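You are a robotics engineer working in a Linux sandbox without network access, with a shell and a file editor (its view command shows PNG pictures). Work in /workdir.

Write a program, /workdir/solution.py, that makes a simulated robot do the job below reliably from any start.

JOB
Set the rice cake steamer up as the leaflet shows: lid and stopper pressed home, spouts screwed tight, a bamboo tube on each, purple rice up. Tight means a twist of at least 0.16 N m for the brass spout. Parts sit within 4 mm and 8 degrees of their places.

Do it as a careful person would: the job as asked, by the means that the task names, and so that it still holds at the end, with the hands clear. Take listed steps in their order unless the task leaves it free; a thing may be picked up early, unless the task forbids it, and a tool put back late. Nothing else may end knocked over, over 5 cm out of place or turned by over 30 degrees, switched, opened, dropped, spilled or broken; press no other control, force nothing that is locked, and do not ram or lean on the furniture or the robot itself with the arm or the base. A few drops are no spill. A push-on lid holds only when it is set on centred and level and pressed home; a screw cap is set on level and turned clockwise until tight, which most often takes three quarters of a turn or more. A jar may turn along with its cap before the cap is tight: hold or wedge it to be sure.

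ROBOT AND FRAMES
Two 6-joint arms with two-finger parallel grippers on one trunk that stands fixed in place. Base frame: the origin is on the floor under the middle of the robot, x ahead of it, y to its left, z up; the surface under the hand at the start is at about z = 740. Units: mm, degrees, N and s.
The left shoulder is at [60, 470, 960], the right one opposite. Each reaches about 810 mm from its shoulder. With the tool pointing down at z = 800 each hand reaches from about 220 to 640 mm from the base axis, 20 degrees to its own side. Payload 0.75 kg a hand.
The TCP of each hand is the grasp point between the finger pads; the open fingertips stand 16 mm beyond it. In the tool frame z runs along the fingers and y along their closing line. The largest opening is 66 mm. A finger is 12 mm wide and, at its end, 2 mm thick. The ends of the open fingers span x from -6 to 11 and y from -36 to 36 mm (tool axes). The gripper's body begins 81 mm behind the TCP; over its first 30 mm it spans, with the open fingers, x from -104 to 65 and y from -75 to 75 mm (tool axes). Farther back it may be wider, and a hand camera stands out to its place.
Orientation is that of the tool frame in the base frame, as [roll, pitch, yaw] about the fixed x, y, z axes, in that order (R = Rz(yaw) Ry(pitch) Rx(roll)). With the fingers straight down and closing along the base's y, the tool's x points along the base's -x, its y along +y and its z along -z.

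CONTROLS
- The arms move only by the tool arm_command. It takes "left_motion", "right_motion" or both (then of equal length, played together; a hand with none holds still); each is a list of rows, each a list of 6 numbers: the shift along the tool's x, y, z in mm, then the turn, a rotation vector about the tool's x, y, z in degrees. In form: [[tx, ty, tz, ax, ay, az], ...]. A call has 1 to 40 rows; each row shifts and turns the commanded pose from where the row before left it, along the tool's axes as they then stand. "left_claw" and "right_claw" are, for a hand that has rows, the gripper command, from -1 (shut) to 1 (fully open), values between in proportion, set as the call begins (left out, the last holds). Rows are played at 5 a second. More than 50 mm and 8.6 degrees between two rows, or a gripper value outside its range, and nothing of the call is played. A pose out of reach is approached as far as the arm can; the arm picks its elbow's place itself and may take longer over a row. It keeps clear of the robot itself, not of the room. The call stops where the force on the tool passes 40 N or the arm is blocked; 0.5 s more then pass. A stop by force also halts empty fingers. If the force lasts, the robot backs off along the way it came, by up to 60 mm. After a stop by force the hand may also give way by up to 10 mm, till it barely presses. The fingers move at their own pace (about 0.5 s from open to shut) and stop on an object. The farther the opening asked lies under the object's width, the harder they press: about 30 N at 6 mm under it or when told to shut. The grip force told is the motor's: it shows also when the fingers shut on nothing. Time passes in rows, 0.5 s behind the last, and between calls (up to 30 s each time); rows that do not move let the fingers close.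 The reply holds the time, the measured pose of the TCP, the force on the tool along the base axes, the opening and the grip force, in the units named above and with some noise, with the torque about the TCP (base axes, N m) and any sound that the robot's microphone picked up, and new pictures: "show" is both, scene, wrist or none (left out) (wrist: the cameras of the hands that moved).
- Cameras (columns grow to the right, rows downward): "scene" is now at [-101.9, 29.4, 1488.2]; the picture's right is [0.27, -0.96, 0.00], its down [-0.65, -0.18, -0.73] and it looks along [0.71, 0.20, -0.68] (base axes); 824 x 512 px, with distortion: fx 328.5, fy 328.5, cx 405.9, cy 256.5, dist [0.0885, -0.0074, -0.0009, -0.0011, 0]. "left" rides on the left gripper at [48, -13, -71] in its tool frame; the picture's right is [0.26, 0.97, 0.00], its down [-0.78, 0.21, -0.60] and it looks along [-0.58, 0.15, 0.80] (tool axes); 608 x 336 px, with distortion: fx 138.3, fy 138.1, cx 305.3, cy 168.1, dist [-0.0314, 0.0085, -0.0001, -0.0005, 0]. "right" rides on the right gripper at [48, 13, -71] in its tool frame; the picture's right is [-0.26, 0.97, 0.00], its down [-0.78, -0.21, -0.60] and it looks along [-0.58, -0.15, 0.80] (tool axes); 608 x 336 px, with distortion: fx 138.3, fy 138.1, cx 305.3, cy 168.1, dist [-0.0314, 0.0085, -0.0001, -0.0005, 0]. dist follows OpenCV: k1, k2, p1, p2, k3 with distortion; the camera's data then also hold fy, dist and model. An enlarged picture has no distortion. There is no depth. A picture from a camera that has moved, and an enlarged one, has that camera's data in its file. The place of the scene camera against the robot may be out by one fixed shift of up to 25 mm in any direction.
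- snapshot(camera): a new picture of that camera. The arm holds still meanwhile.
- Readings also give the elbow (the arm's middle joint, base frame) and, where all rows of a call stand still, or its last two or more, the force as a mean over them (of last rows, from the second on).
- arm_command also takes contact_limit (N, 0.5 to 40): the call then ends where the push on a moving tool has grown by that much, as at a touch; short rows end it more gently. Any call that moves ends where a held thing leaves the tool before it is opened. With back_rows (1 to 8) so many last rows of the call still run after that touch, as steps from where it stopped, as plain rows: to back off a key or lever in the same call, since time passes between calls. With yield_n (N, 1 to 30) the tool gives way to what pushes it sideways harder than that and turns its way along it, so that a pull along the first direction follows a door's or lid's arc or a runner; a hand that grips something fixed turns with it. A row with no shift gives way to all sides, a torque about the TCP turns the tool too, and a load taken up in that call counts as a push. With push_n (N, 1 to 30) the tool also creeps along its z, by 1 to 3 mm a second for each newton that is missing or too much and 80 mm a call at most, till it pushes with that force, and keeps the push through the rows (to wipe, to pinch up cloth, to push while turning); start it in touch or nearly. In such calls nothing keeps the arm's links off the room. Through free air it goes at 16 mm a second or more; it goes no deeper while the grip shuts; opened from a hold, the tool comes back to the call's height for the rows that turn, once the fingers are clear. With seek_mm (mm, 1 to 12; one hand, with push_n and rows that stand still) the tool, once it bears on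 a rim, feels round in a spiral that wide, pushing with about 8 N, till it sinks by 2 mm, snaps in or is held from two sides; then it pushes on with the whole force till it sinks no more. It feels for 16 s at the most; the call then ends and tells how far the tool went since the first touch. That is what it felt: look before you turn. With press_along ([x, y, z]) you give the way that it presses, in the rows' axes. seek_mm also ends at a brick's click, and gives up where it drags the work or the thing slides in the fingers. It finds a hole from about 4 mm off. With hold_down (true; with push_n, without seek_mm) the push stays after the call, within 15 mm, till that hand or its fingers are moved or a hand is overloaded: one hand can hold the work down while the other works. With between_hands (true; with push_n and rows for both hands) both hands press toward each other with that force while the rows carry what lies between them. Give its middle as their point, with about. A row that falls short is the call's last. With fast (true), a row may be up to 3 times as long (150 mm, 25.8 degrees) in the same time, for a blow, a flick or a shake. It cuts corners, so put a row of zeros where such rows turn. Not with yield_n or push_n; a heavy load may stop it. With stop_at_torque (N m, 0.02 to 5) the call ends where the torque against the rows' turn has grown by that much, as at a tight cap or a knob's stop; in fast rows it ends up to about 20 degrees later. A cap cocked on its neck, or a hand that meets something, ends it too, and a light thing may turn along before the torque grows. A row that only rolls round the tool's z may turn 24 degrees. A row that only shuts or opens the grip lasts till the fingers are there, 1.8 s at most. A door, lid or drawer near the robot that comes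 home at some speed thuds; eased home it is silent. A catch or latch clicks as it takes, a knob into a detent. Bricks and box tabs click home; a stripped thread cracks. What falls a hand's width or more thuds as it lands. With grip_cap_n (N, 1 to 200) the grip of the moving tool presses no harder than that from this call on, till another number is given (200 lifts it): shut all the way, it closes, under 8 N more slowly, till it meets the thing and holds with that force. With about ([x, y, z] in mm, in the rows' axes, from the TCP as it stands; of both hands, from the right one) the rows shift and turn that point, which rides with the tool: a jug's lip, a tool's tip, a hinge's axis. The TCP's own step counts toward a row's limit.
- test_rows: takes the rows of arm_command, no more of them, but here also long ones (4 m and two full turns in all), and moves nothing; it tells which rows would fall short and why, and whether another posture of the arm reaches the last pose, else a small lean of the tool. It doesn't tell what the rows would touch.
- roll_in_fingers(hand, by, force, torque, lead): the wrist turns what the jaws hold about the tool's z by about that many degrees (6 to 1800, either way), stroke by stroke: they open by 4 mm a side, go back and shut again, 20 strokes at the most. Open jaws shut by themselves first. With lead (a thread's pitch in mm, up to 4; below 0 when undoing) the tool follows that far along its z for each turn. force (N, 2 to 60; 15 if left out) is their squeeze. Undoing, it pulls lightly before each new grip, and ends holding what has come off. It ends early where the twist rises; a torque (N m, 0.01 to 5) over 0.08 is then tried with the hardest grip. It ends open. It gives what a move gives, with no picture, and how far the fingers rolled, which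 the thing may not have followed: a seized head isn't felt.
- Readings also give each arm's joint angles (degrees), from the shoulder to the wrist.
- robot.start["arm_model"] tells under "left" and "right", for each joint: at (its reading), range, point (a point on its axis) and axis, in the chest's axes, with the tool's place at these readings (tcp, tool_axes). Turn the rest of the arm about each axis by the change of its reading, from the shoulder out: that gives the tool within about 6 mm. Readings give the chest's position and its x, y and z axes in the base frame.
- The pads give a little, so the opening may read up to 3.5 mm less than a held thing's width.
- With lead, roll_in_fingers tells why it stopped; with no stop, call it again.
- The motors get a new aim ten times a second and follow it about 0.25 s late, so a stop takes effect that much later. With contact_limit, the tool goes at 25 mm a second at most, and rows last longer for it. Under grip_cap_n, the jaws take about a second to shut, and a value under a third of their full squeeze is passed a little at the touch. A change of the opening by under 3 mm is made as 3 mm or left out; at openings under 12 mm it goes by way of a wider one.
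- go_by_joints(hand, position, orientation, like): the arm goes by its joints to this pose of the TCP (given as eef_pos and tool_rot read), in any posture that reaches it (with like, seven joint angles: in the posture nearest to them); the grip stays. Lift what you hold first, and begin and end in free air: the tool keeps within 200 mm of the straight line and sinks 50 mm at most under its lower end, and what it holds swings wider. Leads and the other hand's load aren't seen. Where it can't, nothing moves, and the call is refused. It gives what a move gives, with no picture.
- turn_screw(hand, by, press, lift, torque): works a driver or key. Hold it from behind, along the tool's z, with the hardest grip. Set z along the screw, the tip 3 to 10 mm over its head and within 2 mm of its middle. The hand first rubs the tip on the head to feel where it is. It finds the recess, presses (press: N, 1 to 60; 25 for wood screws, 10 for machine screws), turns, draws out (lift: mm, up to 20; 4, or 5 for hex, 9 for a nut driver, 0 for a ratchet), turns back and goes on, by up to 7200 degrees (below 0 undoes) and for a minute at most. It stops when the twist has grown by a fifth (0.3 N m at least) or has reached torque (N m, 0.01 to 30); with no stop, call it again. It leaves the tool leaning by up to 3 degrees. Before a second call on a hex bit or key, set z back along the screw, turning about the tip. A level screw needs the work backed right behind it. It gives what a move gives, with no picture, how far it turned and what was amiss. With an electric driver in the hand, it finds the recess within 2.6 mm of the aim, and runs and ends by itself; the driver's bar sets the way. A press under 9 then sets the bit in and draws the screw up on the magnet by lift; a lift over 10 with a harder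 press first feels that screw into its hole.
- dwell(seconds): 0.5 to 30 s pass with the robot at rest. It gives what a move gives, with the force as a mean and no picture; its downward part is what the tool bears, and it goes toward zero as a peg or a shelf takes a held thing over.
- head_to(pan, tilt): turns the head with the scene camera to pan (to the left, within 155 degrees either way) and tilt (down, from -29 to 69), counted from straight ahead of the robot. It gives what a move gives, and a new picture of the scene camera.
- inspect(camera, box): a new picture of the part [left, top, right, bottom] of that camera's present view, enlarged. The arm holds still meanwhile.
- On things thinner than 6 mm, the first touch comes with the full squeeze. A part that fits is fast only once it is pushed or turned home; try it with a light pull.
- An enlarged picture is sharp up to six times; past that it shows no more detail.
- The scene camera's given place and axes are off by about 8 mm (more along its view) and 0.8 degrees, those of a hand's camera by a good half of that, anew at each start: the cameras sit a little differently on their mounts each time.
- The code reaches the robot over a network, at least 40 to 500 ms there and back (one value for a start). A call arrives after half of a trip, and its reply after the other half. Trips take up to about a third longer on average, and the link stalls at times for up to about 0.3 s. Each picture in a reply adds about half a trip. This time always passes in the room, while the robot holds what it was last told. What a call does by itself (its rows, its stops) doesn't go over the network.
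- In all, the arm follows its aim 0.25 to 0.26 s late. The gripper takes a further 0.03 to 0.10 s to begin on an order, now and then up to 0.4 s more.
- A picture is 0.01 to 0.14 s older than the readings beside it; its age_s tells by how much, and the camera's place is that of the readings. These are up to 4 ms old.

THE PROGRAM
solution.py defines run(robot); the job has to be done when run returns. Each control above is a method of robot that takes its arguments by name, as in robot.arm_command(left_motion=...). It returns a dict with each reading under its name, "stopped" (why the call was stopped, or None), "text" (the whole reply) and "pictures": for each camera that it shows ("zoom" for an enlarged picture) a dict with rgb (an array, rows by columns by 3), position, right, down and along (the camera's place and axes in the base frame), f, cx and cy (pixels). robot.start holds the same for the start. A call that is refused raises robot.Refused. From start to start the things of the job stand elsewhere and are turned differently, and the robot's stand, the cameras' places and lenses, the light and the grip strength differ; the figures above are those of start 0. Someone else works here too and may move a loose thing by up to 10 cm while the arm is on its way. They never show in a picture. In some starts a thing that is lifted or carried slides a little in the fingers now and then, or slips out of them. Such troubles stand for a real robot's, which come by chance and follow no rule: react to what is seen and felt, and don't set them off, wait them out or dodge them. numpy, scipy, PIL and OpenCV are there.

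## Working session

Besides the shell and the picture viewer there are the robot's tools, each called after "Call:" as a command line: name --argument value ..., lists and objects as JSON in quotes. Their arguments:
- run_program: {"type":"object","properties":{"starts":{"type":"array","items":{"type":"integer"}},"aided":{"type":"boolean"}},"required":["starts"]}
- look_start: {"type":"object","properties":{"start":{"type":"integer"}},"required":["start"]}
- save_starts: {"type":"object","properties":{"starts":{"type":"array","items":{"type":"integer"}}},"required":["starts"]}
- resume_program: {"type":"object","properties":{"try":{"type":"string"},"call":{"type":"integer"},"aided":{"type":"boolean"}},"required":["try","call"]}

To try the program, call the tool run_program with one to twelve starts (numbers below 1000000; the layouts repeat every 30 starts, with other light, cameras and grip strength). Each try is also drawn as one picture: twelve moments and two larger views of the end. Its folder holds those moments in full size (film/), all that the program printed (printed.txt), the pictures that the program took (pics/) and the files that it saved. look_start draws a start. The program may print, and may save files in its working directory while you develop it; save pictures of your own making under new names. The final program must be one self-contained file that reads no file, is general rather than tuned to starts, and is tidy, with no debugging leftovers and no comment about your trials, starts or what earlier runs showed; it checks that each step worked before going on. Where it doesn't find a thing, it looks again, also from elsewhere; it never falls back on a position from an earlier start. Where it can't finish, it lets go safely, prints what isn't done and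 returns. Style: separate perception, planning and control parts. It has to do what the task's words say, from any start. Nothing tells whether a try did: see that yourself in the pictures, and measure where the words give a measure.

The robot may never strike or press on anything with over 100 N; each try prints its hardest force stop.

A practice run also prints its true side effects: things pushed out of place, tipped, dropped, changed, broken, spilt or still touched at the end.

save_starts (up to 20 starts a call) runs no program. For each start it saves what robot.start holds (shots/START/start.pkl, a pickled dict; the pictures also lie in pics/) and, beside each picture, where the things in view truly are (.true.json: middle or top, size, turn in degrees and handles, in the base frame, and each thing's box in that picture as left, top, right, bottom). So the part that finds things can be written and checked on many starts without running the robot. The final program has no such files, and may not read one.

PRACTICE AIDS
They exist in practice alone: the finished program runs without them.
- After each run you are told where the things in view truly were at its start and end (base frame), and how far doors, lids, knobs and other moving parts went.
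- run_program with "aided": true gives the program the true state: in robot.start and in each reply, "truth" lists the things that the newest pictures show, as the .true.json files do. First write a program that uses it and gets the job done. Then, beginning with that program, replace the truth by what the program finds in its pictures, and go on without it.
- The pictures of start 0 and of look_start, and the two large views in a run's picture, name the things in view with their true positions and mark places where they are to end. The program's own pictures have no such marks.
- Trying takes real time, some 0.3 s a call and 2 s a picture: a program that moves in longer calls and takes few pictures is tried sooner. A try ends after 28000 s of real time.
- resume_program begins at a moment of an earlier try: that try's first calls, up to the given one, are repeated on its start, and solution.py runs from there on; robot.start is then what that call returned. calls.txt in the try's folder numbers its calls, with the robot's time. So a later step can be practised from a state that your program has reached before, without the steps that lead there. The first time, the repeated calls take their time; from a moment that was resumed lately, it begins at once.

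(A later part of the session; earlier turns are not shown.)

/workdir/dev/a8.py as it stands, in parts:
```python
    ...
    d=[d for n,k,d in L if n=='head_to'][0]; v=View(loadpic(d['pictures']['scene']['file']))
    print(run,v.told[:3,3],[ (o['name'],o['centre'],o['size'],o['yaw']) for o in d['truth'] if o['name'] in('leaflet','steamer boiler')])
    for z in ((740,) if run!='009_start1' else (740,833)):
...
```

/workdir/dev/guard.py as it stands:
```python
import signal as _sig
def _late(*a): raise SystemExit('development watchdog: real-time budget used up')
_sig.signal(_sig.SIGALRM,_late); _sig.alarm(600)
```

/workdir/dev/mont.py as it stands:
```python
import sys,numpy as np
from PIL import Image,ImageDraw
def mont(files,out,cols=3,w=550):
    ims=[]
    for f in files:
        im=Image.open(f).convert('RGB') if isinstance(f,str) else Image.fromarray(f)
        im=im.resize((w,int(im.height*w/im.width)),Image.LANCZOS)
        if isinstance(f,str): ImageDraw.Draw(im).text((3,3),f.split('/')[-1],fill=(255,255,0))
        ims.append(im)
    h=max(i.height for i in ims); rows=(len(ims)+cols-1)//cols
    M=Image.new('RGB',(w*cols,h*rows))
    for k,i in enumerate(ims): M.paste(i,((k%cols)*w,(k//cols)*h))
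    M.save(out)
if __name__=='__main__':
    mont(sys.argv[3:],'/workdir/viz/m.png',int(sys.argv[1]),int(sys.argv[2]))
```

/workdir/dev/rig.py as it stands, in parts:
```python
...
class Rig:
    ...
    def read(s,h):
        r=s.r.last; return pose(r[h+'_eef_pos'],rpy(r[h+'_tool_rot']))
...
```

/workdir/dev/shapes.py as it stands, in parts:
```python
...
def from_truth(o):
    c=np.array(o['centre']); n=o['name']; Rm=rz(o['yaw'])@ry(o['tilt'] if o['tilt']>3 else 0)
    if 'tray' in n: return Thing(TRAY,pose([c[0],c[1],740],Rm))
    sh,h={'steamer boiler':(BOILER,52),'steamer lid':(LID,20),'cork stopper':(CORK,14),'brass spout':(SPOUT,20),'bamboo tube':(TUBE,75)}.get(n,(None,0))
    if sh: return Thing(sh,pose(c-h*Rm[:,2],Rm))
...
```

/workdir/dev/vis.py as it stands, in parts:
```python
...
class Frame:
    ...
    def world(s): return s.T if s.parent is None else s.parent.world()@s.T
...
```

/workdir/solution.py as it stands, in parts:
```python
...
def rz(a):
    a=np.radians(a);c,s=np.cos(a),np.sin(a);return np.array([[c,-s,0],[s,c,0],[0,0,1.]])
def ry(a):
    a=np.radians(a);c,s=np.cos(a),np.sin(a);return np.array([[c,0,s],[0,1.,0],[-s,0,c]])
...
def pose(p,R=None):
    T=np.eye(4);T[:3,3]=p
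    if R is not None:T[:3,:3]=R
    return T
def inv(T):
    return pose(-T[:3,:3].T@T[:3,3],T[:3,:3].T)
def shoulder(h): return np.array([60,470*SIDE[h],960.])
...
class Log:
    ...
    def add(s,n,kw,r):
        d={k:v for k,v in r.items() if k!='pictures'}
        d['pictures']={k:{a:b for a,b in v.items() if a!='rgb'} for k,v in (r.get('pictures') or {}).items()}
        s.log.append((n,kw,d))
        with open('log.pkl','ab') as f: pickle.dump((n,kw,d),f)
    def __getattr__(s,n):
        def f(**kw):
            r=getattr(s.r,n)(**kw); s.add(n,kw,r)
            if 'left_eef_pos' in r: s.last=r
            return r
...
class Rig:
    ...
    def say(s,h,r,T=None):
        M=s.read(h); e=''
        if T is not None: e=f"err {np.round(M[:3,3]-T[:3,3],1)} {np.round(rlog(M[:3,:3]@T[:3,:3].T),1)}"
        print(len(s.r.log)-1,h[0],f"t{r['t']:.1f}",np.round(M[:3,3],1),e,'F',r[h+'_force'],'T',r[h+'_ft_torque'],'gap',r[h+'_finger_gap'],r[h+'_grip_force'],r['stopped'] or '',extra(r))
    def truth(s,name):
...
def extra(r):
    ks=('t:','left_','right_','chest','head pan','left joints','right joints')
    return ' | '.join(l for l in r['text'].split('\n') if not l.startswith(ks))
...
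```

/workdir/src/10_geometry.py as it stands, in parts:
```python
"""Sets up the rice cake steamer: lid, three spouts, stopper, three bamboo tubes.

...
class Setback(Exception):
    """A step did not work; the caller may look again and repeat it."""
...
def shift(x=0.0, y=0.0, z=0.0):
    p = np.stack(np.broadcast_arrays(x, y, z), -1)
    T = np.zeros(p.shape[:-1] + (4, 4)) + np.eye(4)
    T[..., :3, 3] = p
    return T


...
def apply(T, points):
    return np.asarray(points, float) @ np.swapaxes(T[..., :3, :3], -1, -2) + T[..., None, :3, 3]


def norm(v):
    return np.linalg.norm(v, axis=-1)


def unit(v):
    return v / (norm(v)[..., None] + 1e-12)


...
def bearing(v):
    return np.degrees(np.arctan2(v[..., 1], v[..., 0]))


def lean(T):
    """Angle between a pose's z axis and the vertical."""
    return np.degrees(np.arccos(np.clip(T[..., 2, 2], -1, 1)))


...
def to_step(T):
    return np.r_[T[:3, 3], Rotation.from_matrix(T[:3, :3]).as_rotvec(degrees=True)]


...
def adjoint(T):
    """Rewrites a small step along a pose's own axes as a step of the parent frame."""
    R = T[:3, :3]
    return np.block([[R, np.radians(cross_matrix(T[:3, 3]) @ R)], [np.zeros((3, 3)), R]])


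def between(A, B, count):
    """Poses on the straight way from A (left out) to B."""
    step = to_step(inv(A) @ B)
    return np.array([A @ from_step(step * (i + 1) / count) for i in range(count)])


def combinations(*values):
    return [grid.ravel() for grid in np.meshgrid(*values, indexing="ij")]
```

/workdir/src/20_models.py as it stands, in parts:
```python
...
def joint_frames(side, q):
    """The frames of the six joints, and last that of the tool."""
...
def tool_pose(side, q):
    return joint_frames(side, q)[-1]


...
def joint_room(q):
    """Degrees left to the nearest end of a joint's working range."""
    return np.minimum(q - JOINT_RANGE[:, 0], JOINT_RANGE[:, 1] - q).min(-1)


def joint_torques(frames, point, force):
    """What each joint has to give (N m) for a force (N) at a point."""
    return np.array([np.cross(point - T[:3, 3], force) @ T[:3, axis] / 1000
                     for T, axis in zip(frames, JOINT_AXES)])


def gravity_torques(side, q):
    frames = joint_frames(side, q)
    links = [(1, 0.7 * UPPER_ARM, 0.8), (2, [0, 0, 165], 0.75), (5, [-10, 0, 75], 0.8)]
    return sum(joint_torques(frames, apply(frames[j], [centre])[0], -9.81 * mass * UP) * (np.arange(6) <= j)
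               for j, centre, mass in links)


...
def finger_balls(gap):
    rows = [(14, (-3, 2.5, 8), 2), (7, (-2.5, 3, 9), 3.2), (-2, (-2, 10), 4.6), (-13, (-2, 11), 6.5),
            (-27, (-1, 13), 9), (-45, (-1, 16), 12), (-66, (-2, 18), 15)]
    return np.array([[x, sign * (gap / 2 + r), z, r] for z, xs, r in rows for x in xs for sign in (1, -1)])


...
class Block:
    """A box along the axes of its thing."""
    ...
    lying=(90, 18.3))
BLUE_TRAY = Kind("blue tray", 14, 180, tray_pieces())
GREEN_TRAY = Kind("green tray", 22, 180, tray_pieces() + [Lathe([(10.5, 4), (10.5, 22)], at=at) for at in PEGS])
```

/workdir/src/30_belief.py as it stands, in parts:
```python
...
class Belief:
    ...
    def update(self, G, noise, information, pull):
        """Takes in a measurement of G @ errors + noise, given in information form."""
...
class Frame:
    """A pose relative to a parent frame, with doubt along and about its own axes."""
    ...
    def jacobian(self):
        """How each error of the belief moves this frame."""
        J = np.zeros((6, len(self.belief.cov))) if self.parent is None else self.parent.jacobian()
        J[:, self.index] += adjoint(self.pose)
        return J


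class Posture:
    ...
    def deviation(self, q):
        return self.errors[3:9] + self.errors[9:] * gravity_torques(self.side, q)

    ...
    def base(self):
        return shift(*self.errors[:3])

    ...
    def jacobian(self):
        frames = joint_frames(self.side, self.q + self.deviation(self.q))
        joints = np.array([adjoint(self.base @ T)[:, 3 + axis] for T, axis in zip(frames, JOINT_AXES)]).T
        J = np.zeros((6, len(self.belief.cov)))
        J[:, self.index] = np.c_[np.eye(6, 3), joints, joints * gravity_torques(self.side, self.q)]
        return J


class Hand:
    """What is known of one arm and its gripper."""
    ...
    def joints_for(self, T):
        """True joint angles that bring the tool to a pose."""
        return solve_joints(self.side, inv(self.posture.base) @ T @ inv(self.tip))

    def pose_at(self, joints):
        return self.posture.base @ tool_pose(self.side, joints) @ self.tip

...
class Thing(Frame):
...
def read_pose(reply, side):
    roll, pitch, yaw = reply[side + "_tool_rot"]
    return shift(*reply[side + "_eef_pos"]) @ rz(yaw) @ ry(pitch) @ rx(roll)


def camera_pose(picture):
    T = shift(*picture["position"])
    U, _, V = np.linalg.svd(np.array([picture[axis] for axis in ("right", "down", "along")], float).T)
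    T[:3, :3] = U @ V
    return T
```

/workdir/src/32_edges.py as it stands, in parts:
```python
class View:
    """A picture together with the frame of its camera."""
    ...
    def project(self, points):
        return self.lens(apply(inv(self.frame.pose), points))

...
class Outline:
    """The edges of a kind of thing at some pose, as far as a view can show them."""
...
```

```bash
cd /workdir/src; cat > 36_world.py <<'E'

class World:
    """What the robot believes about itself and the table, and the looking that keeps it true."""
    GOOD_FIT = 0.42

    def __init__(self, robot):
        self.robot, self.belief, self.things = robot, Belief(), []
        self.hands = {side: Hand(self.belief, side, robot.start) for side in SIDES}
        self.head, self.pictures, self.reply = None, dict(robot.start["pictures"]), robot.start
        self.fixtures, self.table = [], None

    def note(self, reply):
        self.reply = reply
        for side, hand in self.hands.items():
            hand.note(read_pose(reply, side), reply[side + "_finger_gap"])
        return reply

    def all(self, kind):
        return [thing for thing in self.things if thing.kind is kind]

    def one(self, kind):
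        return self.all(kind)[0]

    def add(self, kind, T, sigma):
        thing = Thing(self.belief, kind, T, np.zeros(6))
        thing.put(T, sigma)
        self.things.append(thing)
        return thing

    def aim_head(self):
        reply = self.note(self.robot.head_to(pan=0, tilt=50))
        self.pictures["scene"] = reply["pictures"]["scene"]
        self.head = Frame(self.belief, camera_pose(self.pictures["scene"]), [13, 13, 16, 0.7, 0.7, 0.7])

    def camera(self, name):
        return self.head if name == "scene" else self.hands[name].camera

    def view(self, name, points=None, margin=0.0):
        """A new picture of a camera: whole, or enlarged around some points."""
        box = None if points is None else self.box(name, points, margin)
        if box is None:
            picture = self.robot.snapshot(camera=name)["pictures"][name]
        else:
            picture = self.robot.inspect(camera=name, box=box)["pictures"]["zoom"]
        if name != "scene":
            hand = self.hands[name]
            hand.note(camera_pose(picture) @ inv(hand.mount), hand.gap)
        return View(picture, self.camera(name))

    def box(self, name, points, margin):
        whole = View(self.pictures[name], self.camera(name))
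        pixels = whole.project(points)
        pad = margin * whole.focus[0] / norm(points - whole.eye).min()
        low, high = np.maximum(pixels.min(0) - pad, 0), np.minimum(pixels.max(0) + pad, whole.size)
        share = max(*((high - low) / whole.size), 1 / 6 if name == "scene" else 1 / 4)
        if share > 0.75 or np.any(high <= low):
            return None
        corner = np.clip((low + high - share * whole.size) / 2, 0, (1 - share) * whole.size)
        return [float(v) for v in np.round([*corner, *(corner + share * whole.size - 0.1)], 1)]

    def look(self, name, things, margin=15.0, also=()):
        """Enlarges some things in a camera and fits them; gives those that were found."""
        points = np.vstack([corners(thing) for thing in things])
        return self.register(self.view(name, points, margin), [*things, *also])

    def blockers(self, thing):
        others = [other for other in self.things if other is not thing]
        hands = [hand for hand in self.hands.values() if thing is not hand.fingers]
        return others + hands

    def register(self, view, things):
        """Fits things to a view and corrects the belief with those that fit well."""
        things = [t for t in things if len(Outline(view, t.kind, t.pose, self.blockers(t))) >= 12]
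        if not things:
            return []
        G = np.vstack([adjoint(inv(t.pose)) @ (t.jacobian() - view.frame.jacobian()) for t in things])
        noise = np.zeros((len(G), len(G)))
        for i, thing in enumerate(things):
            noise[6 * i:6 * i + 6, 6 * i:6 * i + 6] = outline_noise(view, thing)
        spread = G @ self.belief.cov @ G.T + noise
        match = Match(view, [t.kind for t in things], [t.pose for t in things], spread,
                      [self.blockers(t) for t in things])
        good = match.scores > self.GOOD_FIT
        use = np.repeat(good, 6)
        self.belief.update(G, noise, match.information * np.outer(use, use), match.pull * use)
        return [thing for thing, ok in zip(things, good) if ok]

    def expect(self, thing, point, direction, value, sigma):
        """Takes in that a point of a thing lies at a known level along a direction."""
        p = apply(thing.pose, [point])[0]
        G = np.r_[direction, np.radians(np.cross(p, direction))] @ thing.jacobian()
        self.belief.update(G[None], 0.0, np.eye(1) / sigma ** 2, np.array([value - p @ direction]) / sigma ** 2)

    def tie(self, a, b, T, sigma):
        """Takes in that frame b lies at pose T in frame a, within sigma along and about its axes."""
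        G = adjoint(inv(b.pose)) @ (b.jacobian() - a.jacobian())
        information = np.diag(1 / np.square(sigma))
        self.belief.update(G, 0.0, information, information @ to_step(inv(b.pose) @ a.pose @ T))


def corners(thing):
    r, h = thing.kind.radius * 0.9, thing.kind.height
    return apply(thing.pose, np.array(combinations([-r, r], [-r, r], [0, h])).T)


def outline_noise(view, thing):
    """How far a fitted outline may mislead, from blur and from the model's simplicity."""
    middle = apply(inv(view.frame.pose), [thing.middle])[0]
    axes = view.frame.pose @ shift(*middle) @ rz(bearing(middle)) @ ry(np.degrees(np.arccos(unit(middle)[2])))
    across = 0.12 + 0.25 * norm(middle) / view.focus[0]
    along, about = 0.2 + 2 * across * norm(middle) / thing.kind.size / 2, np.degrees(2 * across / thing.kind.size)
    A = adjoint(inv(thing.pose) @ axes)
    return A @ np.diag(np.square([across, across, along, about, about, about])) @ A.T

E
cat > 40_planning.py <<'E'

# ======================================================================== planning

PLATFORM = Block((-400, -640, 0), (190, 640, 835))      # what the arms are mounted on
PALM_MARGIN, FINGER_MARGIN, LOAD_MARGIN = 8.0, 1.0, 2.0


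def tool_down(heading=0.0, tilt=0.0, roll=0.0):
    """Fingers leaning from straight down toward a heading; at roll 0 the camera is underneath."""
    return rz(heading) @ ry(180 - tilt) @ rz(roll)


class Planner:
    def __init__(self, world):
        self.world = world

    def distance(self, hand, centres, radii, ignore=()):
        """Least distance between a set of balls and the surroundings, for each of many sets."""
        gaps = np.minimum(centres[..., 2] - TABLE, 60.0 + radii)
        for thing in self.world.things + self.world.fixtures:
            if thing not in ignore and thing is not hand.held:
                near = norm(centres - thing.middle) < thing.kind.size + radii + 70
                gaps[near] = np.minimum(gaps[near], thing.distance(centres[near]))
        other = next(h for h in self.world.hands.values() if h is not hand)
        for centre, radius in zip(*other.balls(other.joints, other.gap)):
            if norm(centre - shoulder(hand.side)) < 900:
                gaps = np.minimum(gaps, norm(centres - centre) - radius - 15)
        return (gaps - radii).min(-1)

    def clearance(self, hand, joints, gap, load=None, ignore=(), fingers_ignore=(), load_ignore=()):
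        """Room beyond the margins for an arm in many postures; load is a kind and its pose in the tool."""
        centres, radii = hand.balls(joints)
        room = self.distance(hand, centres, radii, ignore) - PALM_MARGIN
        palm, palm_radii = hand.balls(joints, limbs=False)
        column = np.maximum(norm(palm[..., :2] - shoulder(hand.side)[:2]) - 75, palm[..., 2] - 1020)
        room = np.minimum(room, (np.minimum(column, PLATFORM.distance(palm)) - palm_radii).min(-1) - PALM_MARGIN)
        tools, fingers = hand.pose_at(joints), finger_balls(gap)
        room = np.minimum(room, self.distance(hand, apply(tools, fingers[:, :3]), fingers[:, 3],
                                              [*ignore, *fingers_ignore]) - FINGER_MARGIN)
        if load is not None:
            balls = load[0].balls()
            centres = apply(tools @ load[1], balls[:, :3])
            room = np.minimum(room, self.distance(hand, centres, balls[:, 3], [*ignore, *load_ignore]) - LOAD_MARGIN)
        return room

    def route(self, hand, goal, gap, margin=12.0):
        """Corners of a free path in joint space from where the arm is to a goal."""
        start = hand.joints
        load = None if hand.held is None else (hand.held.kind, inv(hand.pose) @ hand.held.pose)
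        ends = np.maximum(self.clearance(hand, np.array([start, goal]), gap, load), -10)
        random = np.random.default_rng(0)
        routes = [[]] + [[raised(start, a), raised(goal, b)]
                         for a, b in sorted(zip(*combinations([0, 7, 15, 25, 35], [0, 7, 15, 25, 35])), key=sum)[1:]]
        routes += [[raised(start, a), raised(start + (goal - start) * random.random(6), c) + random.normal(0, 15, 6),
                    raised(goal, b)] for a, b, c in random.uniform(0, 35, (60, 3))]
        for vias in routes:
            path = subdivide(np.array([start, *np.clip(np.reshape(vias, (-1, 6)), *JOINT_RANGE.T), goal]))
            tools = hand.pose_at(path)
            away = [norm(tools[:, :3, 3] - end) + 100 * norm(tools[:, :3, 0] - x)
                    for end, x in zip(tools[[0, -1], :3, 3], tools[[0, -1], :3, 0])]
            needed = np.minimum(margin, np.minimum(*[end - 2 + 0.15 * way for end, way in zip(ends, away)]))
            if load is not None:
                leans = lean(tools @ load[1])
                if leans.max() > max(leans[0], leans[-1]) + 25:
                    continue
            if np.all(self.clearance(hand, path, gap, load) >= needed):
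                return path
        raise Setback(f"no free path for the {hand.side} arm")


def raised(joints, degrees):
    """The same posture with the arm swung up at the shoulder and the tool's lean about kept."""
    swung = joints + [0, -degrees, 0, 0, 0, 0]
    wrist = ry(degrees) @ rz(joints[3]) @ ry(joints[4]) @ rz(joints[5])
    level = np.r_[swung[:3], bearing(wrist[:3, 2]), lean(wrist), bearing(wrist[2, :3] * [-1, 1, 1])]
    return level if joint_room(level) > 0 and np.abs(level - swung).max() < 70 else swung


def subdivide(corners):
    """Joint postures along a path, close enough together to check and to follow."""
    legs = [np.linspace(a, b, 2 + int(np.max(np.abs(b - a) / [1.5, 1.5, 2, 4, 4, 6])))[1:]
            for a, b in zip(corners[:-1], corners[1:])]
    return np.vstack([corners[:1], *legs])

E
cat > 50_control.py <<'E'

# ========================================================================= control

def claw_for(gap):
    return float(np.clip(2 * gap / FULL_GAP - 1, -1, 1))


class Arm:
    """Drives one soft arm. The aim is set ahead of the wanted posture by the joints' sag and friction."""
    FRICTION = np.array([0.2, 1.07, 0.52, 0.25, 0.3, 0.33])     # degrees of lag in either direction
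    SAG = np.array([0, -0.19, -0.08, 0, 0, 0])                  # degrees per N m of the arm's weight
    STIFFNESS = np.array([2.0, 4.5, 4.0, 1.0, 1.9, 0.5])        # N m per degree

    def __init__(self, robot, world, side):
        self.robot, self.world, self.side, self.hand = robot, world, side, world.hands[side]
        self.aim, self.aim_known = self.hand.posture.q + self.sag(self.hand.posture.q), False
        self.lag = np.array([-self.FRICTION, self.FRICTION])     # learnt lag when going back and forth

    def sag(self, q):
        return self.SAG * gravity_torques(self.side, q)

    def reading(self, name):
        return np.array(self.world.reply[f"{self.side}_{name}"])

    def resting_aim(self, q):
        return q + self.sag(q) + self.lag.mean(0)

    def as_read(self, joints):
        return joints - self.hand.posture.deviation(joints)

    def anchor(self):
        """Sets the aim anew where it is not known exactly. The hand has to be in free air."""
        self.aim, self.aim_known = self.resting_aim(self.hand.posture.q), True
        T, q = tool_pose(self.side, self.aim), self.aim * np.where(np.isin(range(6), (0, 3, 5)), -SIDES[self.side], 1)
        self.world.note(self.robot.go_by_joints(
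            hand=self.side, position=T[:3, 3].tolist(), like=np.insert(q, 2, 0).tolist(),
            orientation=Rotation.from_matrix(T[:3, :3]).as_euler("xyz", degrees=True).tolist()))

    def play(self, aims, gap=None, **options):
        """Plays aims (joint angles), five a second; gives the reason if the robot stopped early."""
        rows, ends = [], []
        for aim in aims:
            last = ends[-1] if ends else self.aim
            step = to_step(inv(tool_pose(self.side, last)) @ tool_pose(self.side, aim))
            count = 1 + int(max(norm(step[:3]) / 46, norm(step[3:]) / 8))
            for end in np.linspace(last, aim, count + 1)[1:]:
                rows.append(to_step(inv(tool_pose(self.side, last)) @ tool_pose(self.side, end)).tolist())
                ends.append(last := end)
        if gap is not None:
            options[self.side + "_claw"] = claw_for(gap)
        size = int(np.ceil(len(rows) / np.ceil(len(rows) / 40)))
        for first in range(0, len(rows), size):
            reply = self.robot.arm_command(**{self.side + "_motion": rows[first:first + size]}, **options)
            self.world.note(reply)
            if reply["stopped"]:
                self.aim, self.aim_known = self.resting_aim(self.hand.posture.q), False
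                return reply["stopped"]
            self.aim = ends[first:first + size][-1]
        return None

    def follow(self, path, speed=150.0, gap=None, learn=True):
        """Runs along true joint postures at about that speed, and comes to rest without pressing."""
        start = self.hand.posture.q
        path = self.timed(np.array([start] + [self.as_read(joints) for joints in path]), speed)
        middle, half = self.lag.mean(0), (self.lag[1] - self.lag[0]) / 2
        ways = np.clip(np.diff(path, axis=0) * (len(path) - 1) / (0.12 * half), -1, 1)
        aims = [q + self.sag(q) + middle + way * half for q, way in zip(path[1:], ways)]
        stopped = self.play(aims + [aims[-1], self.resting_aim(path[-1])], gap)
        if stopped:
            raise Setback(f"the {self.side} arm was stopped: {stopped}")
        if learn:
            moved = (np.abs(ways[-1]) == 1) & (np.abs(path[-1] - start) > 0.15 * half)
            self.lag[(ways[-1] > 0).astype(int), range(6)] += moved * np.clip(0.6 * (path[-1] - self.hand.posture.q),
                                                                              -0.3, 0.3)
            self.lag[1] = np.maximum(self.lag[1], self.lag[0] + 0.4 * self.FRICTION)

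    def timed(self, path, speed):
        """Resamples a path at five postures a second, easing in and out."""
        tools = tool_pose(self.side, path)
        lengths = np.max([norm(np.diff(tools[:, :3, 3], axis=0)), 4.5 * np.abs(np.diff(path, axis=0)).max(1)], 0)
        along = np.r_[0, np.cumsum(lengths + 1e-6)]
        count = int(along[-1] / (speed / 5))
        count += 1 + min(3, count + int(along[-1] > 4))
        paces = np.minimum(np.minimum(np.arange(count) + 1, count - np.arange(count)), 3)
        stations = np.r_[0, np.cumsum(paces)] / paces.sum() * along[-1]
        return np.array([np.interp(stations, along, column) for column in path.T]).T

    def straight_path(self, T):
        step = to_step(inv(self.hand.pose) @ T)
        path = self.hand.joints_for(between(self.hand.pose, T, 2 + int(max(norm(step[:3]) / 5, norm(step[3:]) / 2))))
        if joint_room(path).min() < min(joint_room(self.hand.joints) - 1, -8) or path[:, 2].min() < 15 \
                or np.abs(np.diff(path, axis=0, prepend=[self.hand.joints])).max() > 30:
            raise Setback(f"out of the {self.side} arm's reach")
        return path

    def line(self, T, speed=60.0, gap=None, learn=True):
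        self.follow(self.straight_path(T), speed, gap, learn)

    def settle(self, T, tolerance=0.6):
        """Goes to a nearby pose in free air and corrects until it is reached."""
        for _ in range(4):
            step = to_step(inv(self.hand.pose) @ T)
            if norm(step[:3]) < tolerance and norm(step[3:]) < tolerance:
                break
            self.line(T, 40)

    def press(self, T, force, rows=5, **options):
        """Aims at a pose and, beyond it, for a force (base axes) on what the hand bears on."""
        joints = self.hand.joints_for(T)
        frames = joint_frames(self.side, joints)
        torques = joint_torques(frames, frames[-1][:3, 3], np.asarray(force, float))
        half = (self.lag[1] - self.lag[0]) / 2
        aim = self.resting_aim(self.as_read(joints)) + torques / self.STIFFNESS \
            + half * np.clip(torques / self.STIFFNESS / (0.5 * half), -1, 1)
        return self.play([*np.linspace(self.aim, aim, rows + 1)[1:], aim, aim, aim], **options)

    def relax(self):
        self.play(np.linspace(self.aim, self.resting_aim(self.hand.posture.q), 3)[1:])

    def grip(self, gap, force=200.0):
        self.play([self.aim] * (3 if force == 200 else 5), gap, grip_cap_n=float(force))
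        return self.hand.gap

E
cat > ../dev/tools.py <<'E'

# ---------------------------------------------------------------- development only
import pickle, time, traceback
np.set_printoptions(precision=2, suppress=True, linewidth=200)
class Log:
    def __init__(s,robot):
        s.r=robot; s.n=0; s.Refused=robot.Refused; s.start=robot.start; s.truth={}; s.t=0; s.add('start',{},robot.start)
    def add(s,n,kw,r):
        d={k:v for k,v in r.items() if k!='pictures'}
        d['pictures']={k:{a:b for a,b in v.items() if a!='rgb'} for k,v in (r.get('pictures') or {}).items()}
        if r.get('truth') and r.get('pictures'): s.truth=r['truth']
        s.t=r.get('t',s.t)
        with open('log.pkl','ab') as f: pickle.dump((n,kw,d),f)
        if 'left_eef_pos' in r:
            e=extra(r)
            if e: say('   reply:',e[:300])
    def __getattr__(s,n):
        def f(**kw):
            r=getattr(s.r,n)(**kw); s.n+=1; s.add(n,kw,r); return r
        return f
LOG=[None]
def extra(r):
    ks=('t:','left_','right_','chest','head pan','left joints','right joints')
    return ' | '.join(l for l in r['text'].split('\n') if l and not l.startswith(ks))
def say(*a):
    with open('debug.txt','a') as f: print(f'[{LOG[0].n} {LOG[0].t:.0f}s]' if LOG[0] else '',*a,file=f)
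NAMES={'steamer boiler':(BOILER,52.5),'steamer lid':(LID,20),'cork stopper':(CORK,14.5),'brass spout':(SPOUT,20),'bamboo tube':(TUBE,75),'green tray':(GREEN_TRAY,11),'blue tray':(BLUE_TRAY,7)}
def truth_pose(o):
    k,h=NAMES[o['name']]; return k,shift(*o['centre'])@rz(o['yaw'])@ry(o['tilt'] if o['tilt']>3 else 0)@shift(z=-h)
def versus(world,things=None):
    out=[]
    for t in things or world.things:
        c=[o for o in LOG[0].truth if o['name'] in NAMES and NAMES[o['name']][0] is t.kind]
        if c:
            o=min(c,key=lambda o:norm(np.array(o['centre'])-t.middle)); out.append(f"{t.kind.name} true {o['centre']} y{o['yaw']:.0f} t{o['tilt']} err {np.round(t.middle-o['centre'],1)} lean {lean(t.pose):.1f}")
    say('   vs',' | '.join(out))
_Match=Match
PICS=[True]
class Match(_Match):
    def __init__(s,view,kinds,poses,spread,blockers):
        super().__init__(view,kinds,poses,spread,blockers)
        say('   match',' '.join(f"{k.name}:{sc:.2f}/{len(o)} d{np.round(s.steps[6*i:6*i+6],1)}" for i,(k,sc,o) in enumerate(zip(kinds,s.scores,s.outlines))))
        if PICS[0]:
            im=(255*(view.rgb/255)**.75).astype(np.uint8)
            for i,o in enumerate(s.outlines):
                if len(o):
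                    for T,c in ((poses[i],(255,80,255)),(s.pose(i),(0,255,255) if s.scores[i]>World.GOOD_FIT else (255,0,0))):
                        for u,v in np.round(o.at(T)[0]).astype(int):
                            if 0<=u<im.shape[1] and 0<=v<im.shape[0]: im[v,u]=c
            cv2.putText(im,' '.join(f'{k.name}:{x:.2f}' for k,x in zip(kinds,s.scores)),(2,im.shape[0]-4),0,.45,(255,255,0))
            cv2.imwrite(f'm{LOG[0].n:04d}.png',im[...,::-1])
def state(arm,label='',T=None):
    h=arm.hand; e='' if T is None else f'err {np.round(h.pose[:3,3]-T[:3,3],1)} {np.round(to_step(h.pose@inv(T))[3:],1)}'
    say(label,arm.side[0],np.round(h.pose[:3,3],1),e,'F',arm.reading('force'),'T',arm.reading('ft_torque'),'gap',h.gap,arm.reading('grip_force'))
_follow=Arm.follow
def follow(s,path,*a,**k):
    try: _follow(s,path,*a,**k)
    finally: state(s,' follow',s.hand.pose_at(path[-1]))
Arm.follow=follow
_press=Arm.press
def press(s,T,force,*a,**k):
    r=_press(s,T,force,*a,**k); state(s,f' press {np.round(force,1)}',T); return r
Arm.press=press
E
cat > ../dev/build.sh <<'E'
#!/bin/bash
# build.sh [dev files...]: with arguments, a development build with watchdog and logging
cd /workdir
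if [ $# -eq 0 ]; then cat src/*.py > solution.py; else cat dev/guard.py src/*.py dev/tools.py $(for f in "$@"; do echo dev/$f; done) > solution.py; fi
python3 -m py_compile solution.py && echo built
E
chmod +x ../dev/build.sh
cat > ../dev/t1.py <<'E'
def setup(robot):
    LOG[0]=robot=Log(robot); w=World(robot); p=Planner(w); arms={s:Arm(robot,w,s) for s in SIDES}
    for s,a in arms.items():
        a.anchor(); a.follow(p.route(a.hand,a.hand.joints_for(shift(300,470*SIDES[s],1060)@tool_down()),66))
    w.aim_head()
    for o in robot.truth:
        if o['name'] in NAMES:
            k,T=truth_pose(o); w.add(k,T,[2,2,.5,.3,.3,3] if o['tilt']<.5 else [2,2,1,1.5,1.5,3])
    w.look('scene',[w.one(BOILER),w.one(LID)],30,also=w.all(BLUE_TRAY)+w.all(CORK)); w.look('scene',w.all(TUBE)+w.all(SPOUT),40,also=w.all(GREEN_TRAY))
    return robot,w,p,arms
def travel(p,a,T,gap=None):
    if not a.aim_known: a.anchor()
    a.follow(p.route(a.hand,a.hand.joints_for(T),a.hand.gap if gap is None else gap),gap=gap)
def run(robot):
    robot,w,p,arms=setup(robot); L=arms['left']; h=L.hand; versus(w)
    w.look('left',[h.fingers],10)
    lid,bo=w.one(LID),w.one(BOILER)
    for T in (shift(*lid.middle+[-60,-60,170])@tool_down(-30),shift(*bo.middle+[-130,120,150])@tool_down(-40,20),shift(*lid.middle+[0,-60,140])@tool_down(-110),shift(*lid.middle+[-60,0,110])@tool_down(40)):
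        travel(p,L,T); L.settle(T,.3)
        w.register(w.view('left'),[lid,bo,w.one(BLUE_TRAY),w.one(CORK)]); say(h.posture.errors,to_step(inv(h.mount)@h.camera.T)); versus(w,[lid,bo])
    rng=np.random.default_rng(0); T=h.pose
    for k in range(10):
        T=shift(*rng.normal(0,[1,3,8][k%3],3))@T; L.line(T,40)
    say(L.lag)
    for k in range(3): w.note(robot.dwell(seconds=2)); state(L,'dwell',T)
E
cd ..; dev/build.sh t1.py
```

```text
built
```

Call:
run_program --starts '[6]' --aided true

```text
start 6: the program ran to its end; ended at 83 s after 42 calls; force stops 0; side effects: none; picture: runs/010_start6/film.png
truly, at the start (base frame, mm): steamer boiler middle [422.0, 35.0, 792.0], turned 18.0 degrees; bamboo tube middle [447.0, -172.0, 819.0], turned 93.0 degrees; bamboo tube middle [454.0, -340.0, 819.0], turned 167.0 degrees; bamboo tube middle [344.0, -259.0, 819.0], turned 82.0 degrees; steamer lid middle [408.0, 298.0, 764.0], turned -178.0 degrees; cork stopper middle [520.0, 359.0, 758.0], turned -112.0 degrees; brass spout middle [322.0, -178.0, 764.0], turned 93.0 degrees; brass spout middle [401.0, -326.0, 757.0], turned 46.0 degrees; brass spout middle [505.0, -304.0, 757.0], turned -35.0 degrees; green tray middle [390.0, -245.0, 751.0], turned -87.0 degrees; blue tray middle [403.0, 325.0, 747.0], turned -83.0 degrees; leaflet middle [699.0, -16.0, 873.0], turned -88.0 degrees
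truly, at the end (base frame, mm): steamer boiler middle [422.0, 35.0, 792.0], turned 18.0 degrees; bamboo tube middle [447.0, -172.0, 819.0], turned 93.0 degrees; bamboo tube middle [454.0, -340.0, 819.0], turned 167.0 degrees; bamboo tube middle [344.0, -259.0, 819.0], turned 82.0 degrees; steamer lid middle [408.0, 298.0, 764.0], turned -178.0 degrees; cork stopper middle [520.0, 359.0, 758.0], turned -112.0 degrees; brass spout middle [322.0, -178.0, 764.0], turned 93.0 degrees; brass spout middle [401.0, -326.0, 757.0], turned 46.0 degrees; brass spout middle [505.0, -304.0, 757.0], turned -35.0 degrees; blue tray middle [403.0, 325.0, 747.0], turned -83.0 degrees; green tray middle [390.0, -245.0, 751.0], turned -87.0 degrees
```

```bash
cd /workdir; cat runs/010_start6/debug.txt | cut -c1-330; ls runs/010_start6
```

```text
[2 6s]  follow l [ 299.7  470.5 1059.8] err [-0.3  0.5 -0.2] [ 0.1 -0.1  0. ] F [0.7 0.  1.8] T [-0.01  0.06 -0.02] gap 66.1 0.0
[4 10s]  follow r [ 299.  -470.4 1060.8] err [-1.  -0.4  0.8] [-0.1 -0.3  0.1] F [-0.6 -0.7 -0.4] T [-0.03 -0.03 -0.01] gap 66.1 0.0
[6 12s]    match boiler:0.55/706 d[-7.7 -2.2 21.3 -0.1  1.4  0.9] lid:0.74/400 d[ 0.1  4.1 11.5  0.5 -0.7 -0.1] blue tray:0.82/108 d[ 3.1 -2.1 12.6 -0.7 -1.  -0.5] stopper:0.70/77 d[ 0.6  3.6  8.3  0.2 -0.7 -0.2]
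[7 12s]    match tube:0.78/220 d[-0.6 -5.3 -5.1 -0.  -0.3  0.3] tube:0.76/186 d[-5.7 -0.5 -6.1 -0.3 -0.1  0.3] tube:0.78/229 d[ 0.5 -3.5 -3.1 -0.1 -0.2  0.3] spout:0.79/117 d[-1.4 -6.5 -7.6 -0.2 -0.3  0.3] spout:0.29/64 d[ 3.  -5.2  6.1 -1.6  1.5 -0. ] spout:0.31/70 d[ 1.9  0.4  0.7 -2.7  0.6 -0.1] green tray:0.76/110 d[ 1.1  4.
[7 12s]    vs boiler true [422.0, 35.0, 792.0] y18 t0 err [-1.   0.   0.3] lean 0.3 | tube true [447.0, -172.0, 819.0] y93 t0 err [ 0.6 -0.3 -0. ] lean 0.0 | tube true [454.0, -340.0, 819.0] y167 t0 err [ 0.1 -0.4 -0. ] lean 0.0 | tube true [344.0, -259.0, 819.0] y82 t0 err [0.2 0.  0.1] lean 0.1 | lid true [408.0, 298.0, 764.0]
[8 12s]    match fingers:0.96/122 d[2.6 5.5 1.9 0.2 0.6 0.2]
[9 20s]  follow l [347.  238.7 933.8] err [-0.9  1.2 -0.1] [0.  0.2 0.3] F [-1.2  1.1 -1. ] T [-0.1  -0.07  0.  ] gap 66.1 0.1
[10 22s]  follow l [348.4 237.3 934.2] err [ 0.5 -0.2  0.3] [ 0.2 -0.1 -0.2] F [ 0.4 -0.5 -1.3] T [-0.05 -0.06  0.  ] gap 66.1 0.1
[11 23s]  follow l [346.8 238.1 932.3] err [-1.1  0.6 -1.6] [ 0.1  0.  -0. ] F [ 1.   0.3 -0.1] T [-0.04 -0.06  0.03] gap 66.1 0.1
[12 25s]  follow l [346.7 238.2 932.7] err [-1.2  0.7 -1.2] [ 0.2  0.2 -0.1] F [-0.4 -1.2 -0.5] T [0.03 0.02 0.  ] gap 66.1 0.1
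[13 26s]  follow l [348.7 237.6 934.1] err [0.8 0.1 0.2] [-0.1 -0.2  0.1] F [ 0.5 -0.4 -0.1] T [-0.08 -0.03 -0.02] gap 66.1 0.1
[14 26s]    match lid:0.82/171 d[ 1.7  0.1 -4.5 -0.3 -1.9 -5.1] boiler:0.53/29 d[-23.8   6.2  -6.7   1.    2.4  -4.5] blue tray:0.89/46 d[ 0.1  1.8 -5.  -2.   0.5 -4.8]
[14 26s] [-1.79 -0.69 -0.16 -0.68 -0.54  0.11  0.98 -1.11 -5.88  0.   -0.01  0.01 -0.   -0.01 -0.  ] [-5.99  1.61 -0.87 -0.24  0.01 -0.04]
[14 26s]    vs lid true [408.0, 298.0, 764.0] y-178 t0 err [-0.1 -0.4 -0. ] lean 0.0 | boiler true [422.0, 35.0, 792.0] y18 t0 err [-1.   0.   0.3] lean 0.4
[15 30s]  follow l [291.9 154.9 942.2] err [ 0.8 -0.1 -0.1] [-0.1  0.1  0.2] F [ 0.9 -0.9 -0.1] T [0.04 0.06 0.02] gap 66.1 0.0
[16 32s]  follow l [291.1 154.7 942.3] err [ 0.1 -0.3  0. ] [-0.1  0.1  0.1] F [ 0.8  0.5 -0.5] T [0.04 0.01 0.04] gap 66.1 0.0
[17 32s]    match lid:0.81/151 d[ 1.4 -1.7  1.6  0.  -0.4 -0.2] boiler:0.60/135 d[-1.1  1.7  1.4  0.3  0.   0.2] blue tray:0.85/28 d[-1.6 -1.   1.  -0.2  0.1  0.1] stopper:0.76/32 d[-5.2  1.9 -2.2  0.6 -0.4  0.1]
[17 32s] [-1.57 -2.08 -0.99 -0.63 -0.49  0.13  1.2  -0.98 -5.94  0.   -0.03  0.    0.03 -0.36 -0.  ] [-5.84  1.58 -0.84 -0.24 -0.08 -0.12]
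[17 32s]    vs lid true [408.0, 298.0, 764.0] y-178 t0 err [-0.1 -0.2  0. ] lean 0.1 | boiler true [422.0, 35.0, 792.0] y18 t0 err [-1.  -0.   0.4] lean 0.4
[18 38s]  follow l [407.9 238.1 904.8] err [-0.   0.5  0.7] [0.2 0.1 0.3] F [-0.6  1.7 -0.4] T [-0.07 -0.06  0.02] gap 66.1 0.1
[19 40s]  follow l [408.5 237.2 904.9] err [ 0.6 -0.3  0.9] [ 0.  -0.2 -0.1] F [ 2.1 -1.8  0.1] T [ 0.03  0.09 -0.02] gap 66.1 0.1
[20 41s]  follow l [408.  238.8 902.7] err [ 0.1  1.3 -1.2] [ 0.   0.1 -0.1] F [ 0.1  1.  -0.4] T [-0.03 -0.04 -0.01] gap 66.1 0.0
[21 42s]  follow l [409.  235.9 905.4] err [ 1.1 -1.6  1.4] [-0.3 -0.4 -0.2] F [ 2.2 -0.6  0.9] T [0.03 0.07 0.01] gap 66.1 0.0
[22 44s]  follow l [408.  237.6 903.9] err [0.1 0.1 0. ] [-0.  -0.1  0. ] F [ 0.3  0.8 -0.3] T [ 0.03  0.02 -0.02] gap 66.1 0.1
[23 44s]    match lid:0.83/136 d[ 1.9 -1.8  1.3  0.1 -0.1 -0.2] boiler:0.63/169 d[-1.3  3.1  4.3 -0.1 -0.4 -0.3] blue tray:0.91/35 d[-2.2 -1.5 -0.1 -0.1 -0.2 -0. ]
[23 44s] [-0.7  -2.51 -1.29 -0.99 -0.58 -0.11  1.42 -0.83 -6.49  0.    0.03 -0.01 -0.02 -0.16 -0.  ] [-5.84  1.72 -0.87 -0.15 -0.06 -0.1 ]
[23 44s]    vs lid true [408.0, 298.0, 764.0] y-178 t0 err [-0.2 -0.2  0.1] lean 0.1 | boiler true [422.0, 35.0, 792.0] y18 t0 err [-1.2 -0.1  0.5] lean 0.4
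[24 52s]  follow l [348.3 296.3 875. ] err [ 0.3 -0.9  0.8] [-0.1 -0.2  0.1] F [-0.3  0.2 -1.3] T [-0.08 -0.05  0.05] gap 66.1 0.1
[25 53s]  follow l [347.  296.7 874.7] err [-0.9 -0.9  0.8] [-0.   0.1  0. ] F [ 0.2  0.  -0.6] T [-0.04 -0.02 -0.02] gap 66.1 0.1
[26 54s]  follow l [347.5 298.2 874.4] err [-0.4  0.6  0.5] [0.1 0.2 0.2] F [-1.2  0.4  0.4] T [-0.03 -0.09  0.02] gap 66.1 0.0
[27 56s]  follow l [346.6 295.8 874.3] err [-1.3 -1.8  0.4] [ 0.  -0.  -0.3] F [-0.9 -0.1 -0.4] T [-0.06 -0.03  0.01] gap 66.1 0.1
[28 57s]  follow l [347.6 297.  874.2] err [-0.3 -0.6  0.3] [-0.1  0.  -0.3] F [1.5 0.3 0. ] T [ 0.    0.   -0.02] gap 66.1 0.1
[29 57s]    match lid:0.83/165 d[-2.6  2.8 -0.5  0.1  0.  -0.1] blue tray:0.93/49 d[ 2.3  2.9 -1.6 -0.  -0.1 -0. ] stopper:0.71/28 d[ 0.3  5.  -2.1  0.4 -0.1 -0.1]
[29 57s] [-2.17 -2.93  2.48 -0.81 -0.32  0.59  1.38 -1.63 -6.33  0.    0.02 -0.06  0.16 -0.29 -0.  ] [-5.82  1.7  -0.84 -0.18 -0.05 -0.08]
[29 57s]    vs lid true [408.0, 298.0, 764.0] y-178 t0 err [-0.1 -0.2  0.1] lean 0.1 | boiler true [422.0, 35.0, 792.0] y18 t0 err [-1.2 -0.1  0.6] lean 0.4
[30 60s]  follow l [346.1 300.  875.1] err [ 0.1  0.2 -0.5] [-0.1  0.  -0. ] F [ 0.7 -0.2 -0.7] T [ 0.04  0.04 -0.02] gap 66.1 0.2
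[31 61s]  follow l [346.1 299.9 876.6] err [-0.2  1.7 -0.1] [ 0.   0.2 -0. ] F [-0.7  0.3 -0.9] T [-0.01  0.    0.02] gap 66.1 0.0
[32 63s]  follow l [355.9 306.8 869.7] err [-0.8  1.  -1.3] [ 0.2  0.3 -0. ] F [-1.1  0.2 -2.2] T [-0.03 -0.05  0.02] gap 66.1 0.0
[33 65s]  follow l [355.8 305.2 872.2] err [0.3 0.1 1.1] [-0.1 -0.1  0.4] F [ 1.4 -0.8  0.2] T [0.   0.09 0.  ] gap 66.1 0.1
[34 66s]  follow l [349.2 302.8 867.8] err [ 0.7 -1.7  0.4] [-0.3 -0.2 -0.1] F [-0.7 -0.5 -0.1] T [-0.02 -0.03  0.01] gap 66.1 0.1
[35 68s]  follow l [343.7 299.9 864.4] err [ 1.  -0.2 -0.4] [ 0.  -0.2 -0.1] F [ 1.6 -0.3 -0.3] T [-0.04  0.01  0.  ] gap 66.1 0.1
[36 69s]  follow l [342.4 300.7 864. ] err [-0.7 -0.5 -0.7] [-0.1  0.2 -0.1] F [ 0.2 -0.5 -0.8] T [-0.06 -0.07 -0.02] gap 66.1 0.1
[37 71s]  follow l [346.  300.2 864.8] err [-1.2  1.1 -0.9] [0.1 0.2 0.1] F [-0.8 -0.4 -0.6] T [-0.09 -0.08  0.01] gap 66.1 0.1
[38 73s]  follow l [354.2 299.4 860.1] err [-0.3 -0.5  0.3] [0.1 0.1 0.1] F [-1.4  0.7 -0.9] T [ 0.02 -0.06  0.05] gap 66.1 0.1
[39 74s]  follow l [353.4 299.7 859.2] err [-0.1  0.2 -0.8] [ 0.  -0.1 -0.2] F [ 0.7 -0.1 -0.3] T [-0.09 -0.02  0.  ] gap 66.1 0.1
[39 74s] [[-0.1  -0.87 -0.62 -0.29  0.05 -0.05]
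 [ 0.31  1.02  0.16  0.14  0.32  0.29]]
[40 77s] dwell l [353.5 299.6 859.3] err [-0.   0.1 -0.7] [ 0.  -0.1 -0.2] F [-0.3 -0.6 -0.8] T [-0.05 -0.05  0.01] gap 66.1 0.1
[41 80s] dwell l [353.5 299.5 859.5] err [-0.   0.  -0.5] [ 0.  -0.1 -0.2] F [-0.6 -0.3 -0.5] T [0.03 0.   0.02] gap 66.1 0.0
[42 82s] dwell l [353.6 299.5 859.6] err [ 0.1  0.  -0.4] [ 0.  -0.1 -0.2] F [-0.8 -0.3  0.3] T [-0.01 -0.02 -0.01] gap 66.1 0.1
calls.txt
debug.txt
film
film.png
log.pkl
m0006.png
m0007.png
m0008.png
m0014.png
m0017.png
m0023.png
m0029.png
pics
printed.txt
solution.py
```

```bash
cd /workdir; python3 dev/mont.py 3 600 runs/010_start6/m00{06,07,08,14,23,29}.png; python3 - <<'E'
s=open('/workdir/dev/t1.py').read()
open('/workdir/dev/base.py','w').write(s[:s.index('def run(robot)')])
E
cat > dev/t2.py <<'E'
def run(robot):
    PICS[0]=False
    robot,w,p,arms=setup(robot); out=[]
    for side,T in (('left',shift(420,90,960)@tool_down(-30)),('right',shift(480,-300,1020)@tool_down(20,50))):
        L=arms[side]; h=L.hand; travel(p,L,T); rest=L.aim.copy(); rec=[]
        for k in [0,.5,0,-.5,0,.9,0,-.9,0,1.4,0,-1.4,0,2.5,0,-2.5,0]:
            for n in range(3):
                L.play([rest+k*L.FRICTION]*(1 if n<2 else 6)); rec.append([robot.t,*L.aim,*h.posture.q,1 if n<2 else 6])
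        out.append(np.array(rec))
    pickle.dump(out,open('steps.pkl','wb'))
E
dev/build.sh base.py t2.py
```

```text
built
```

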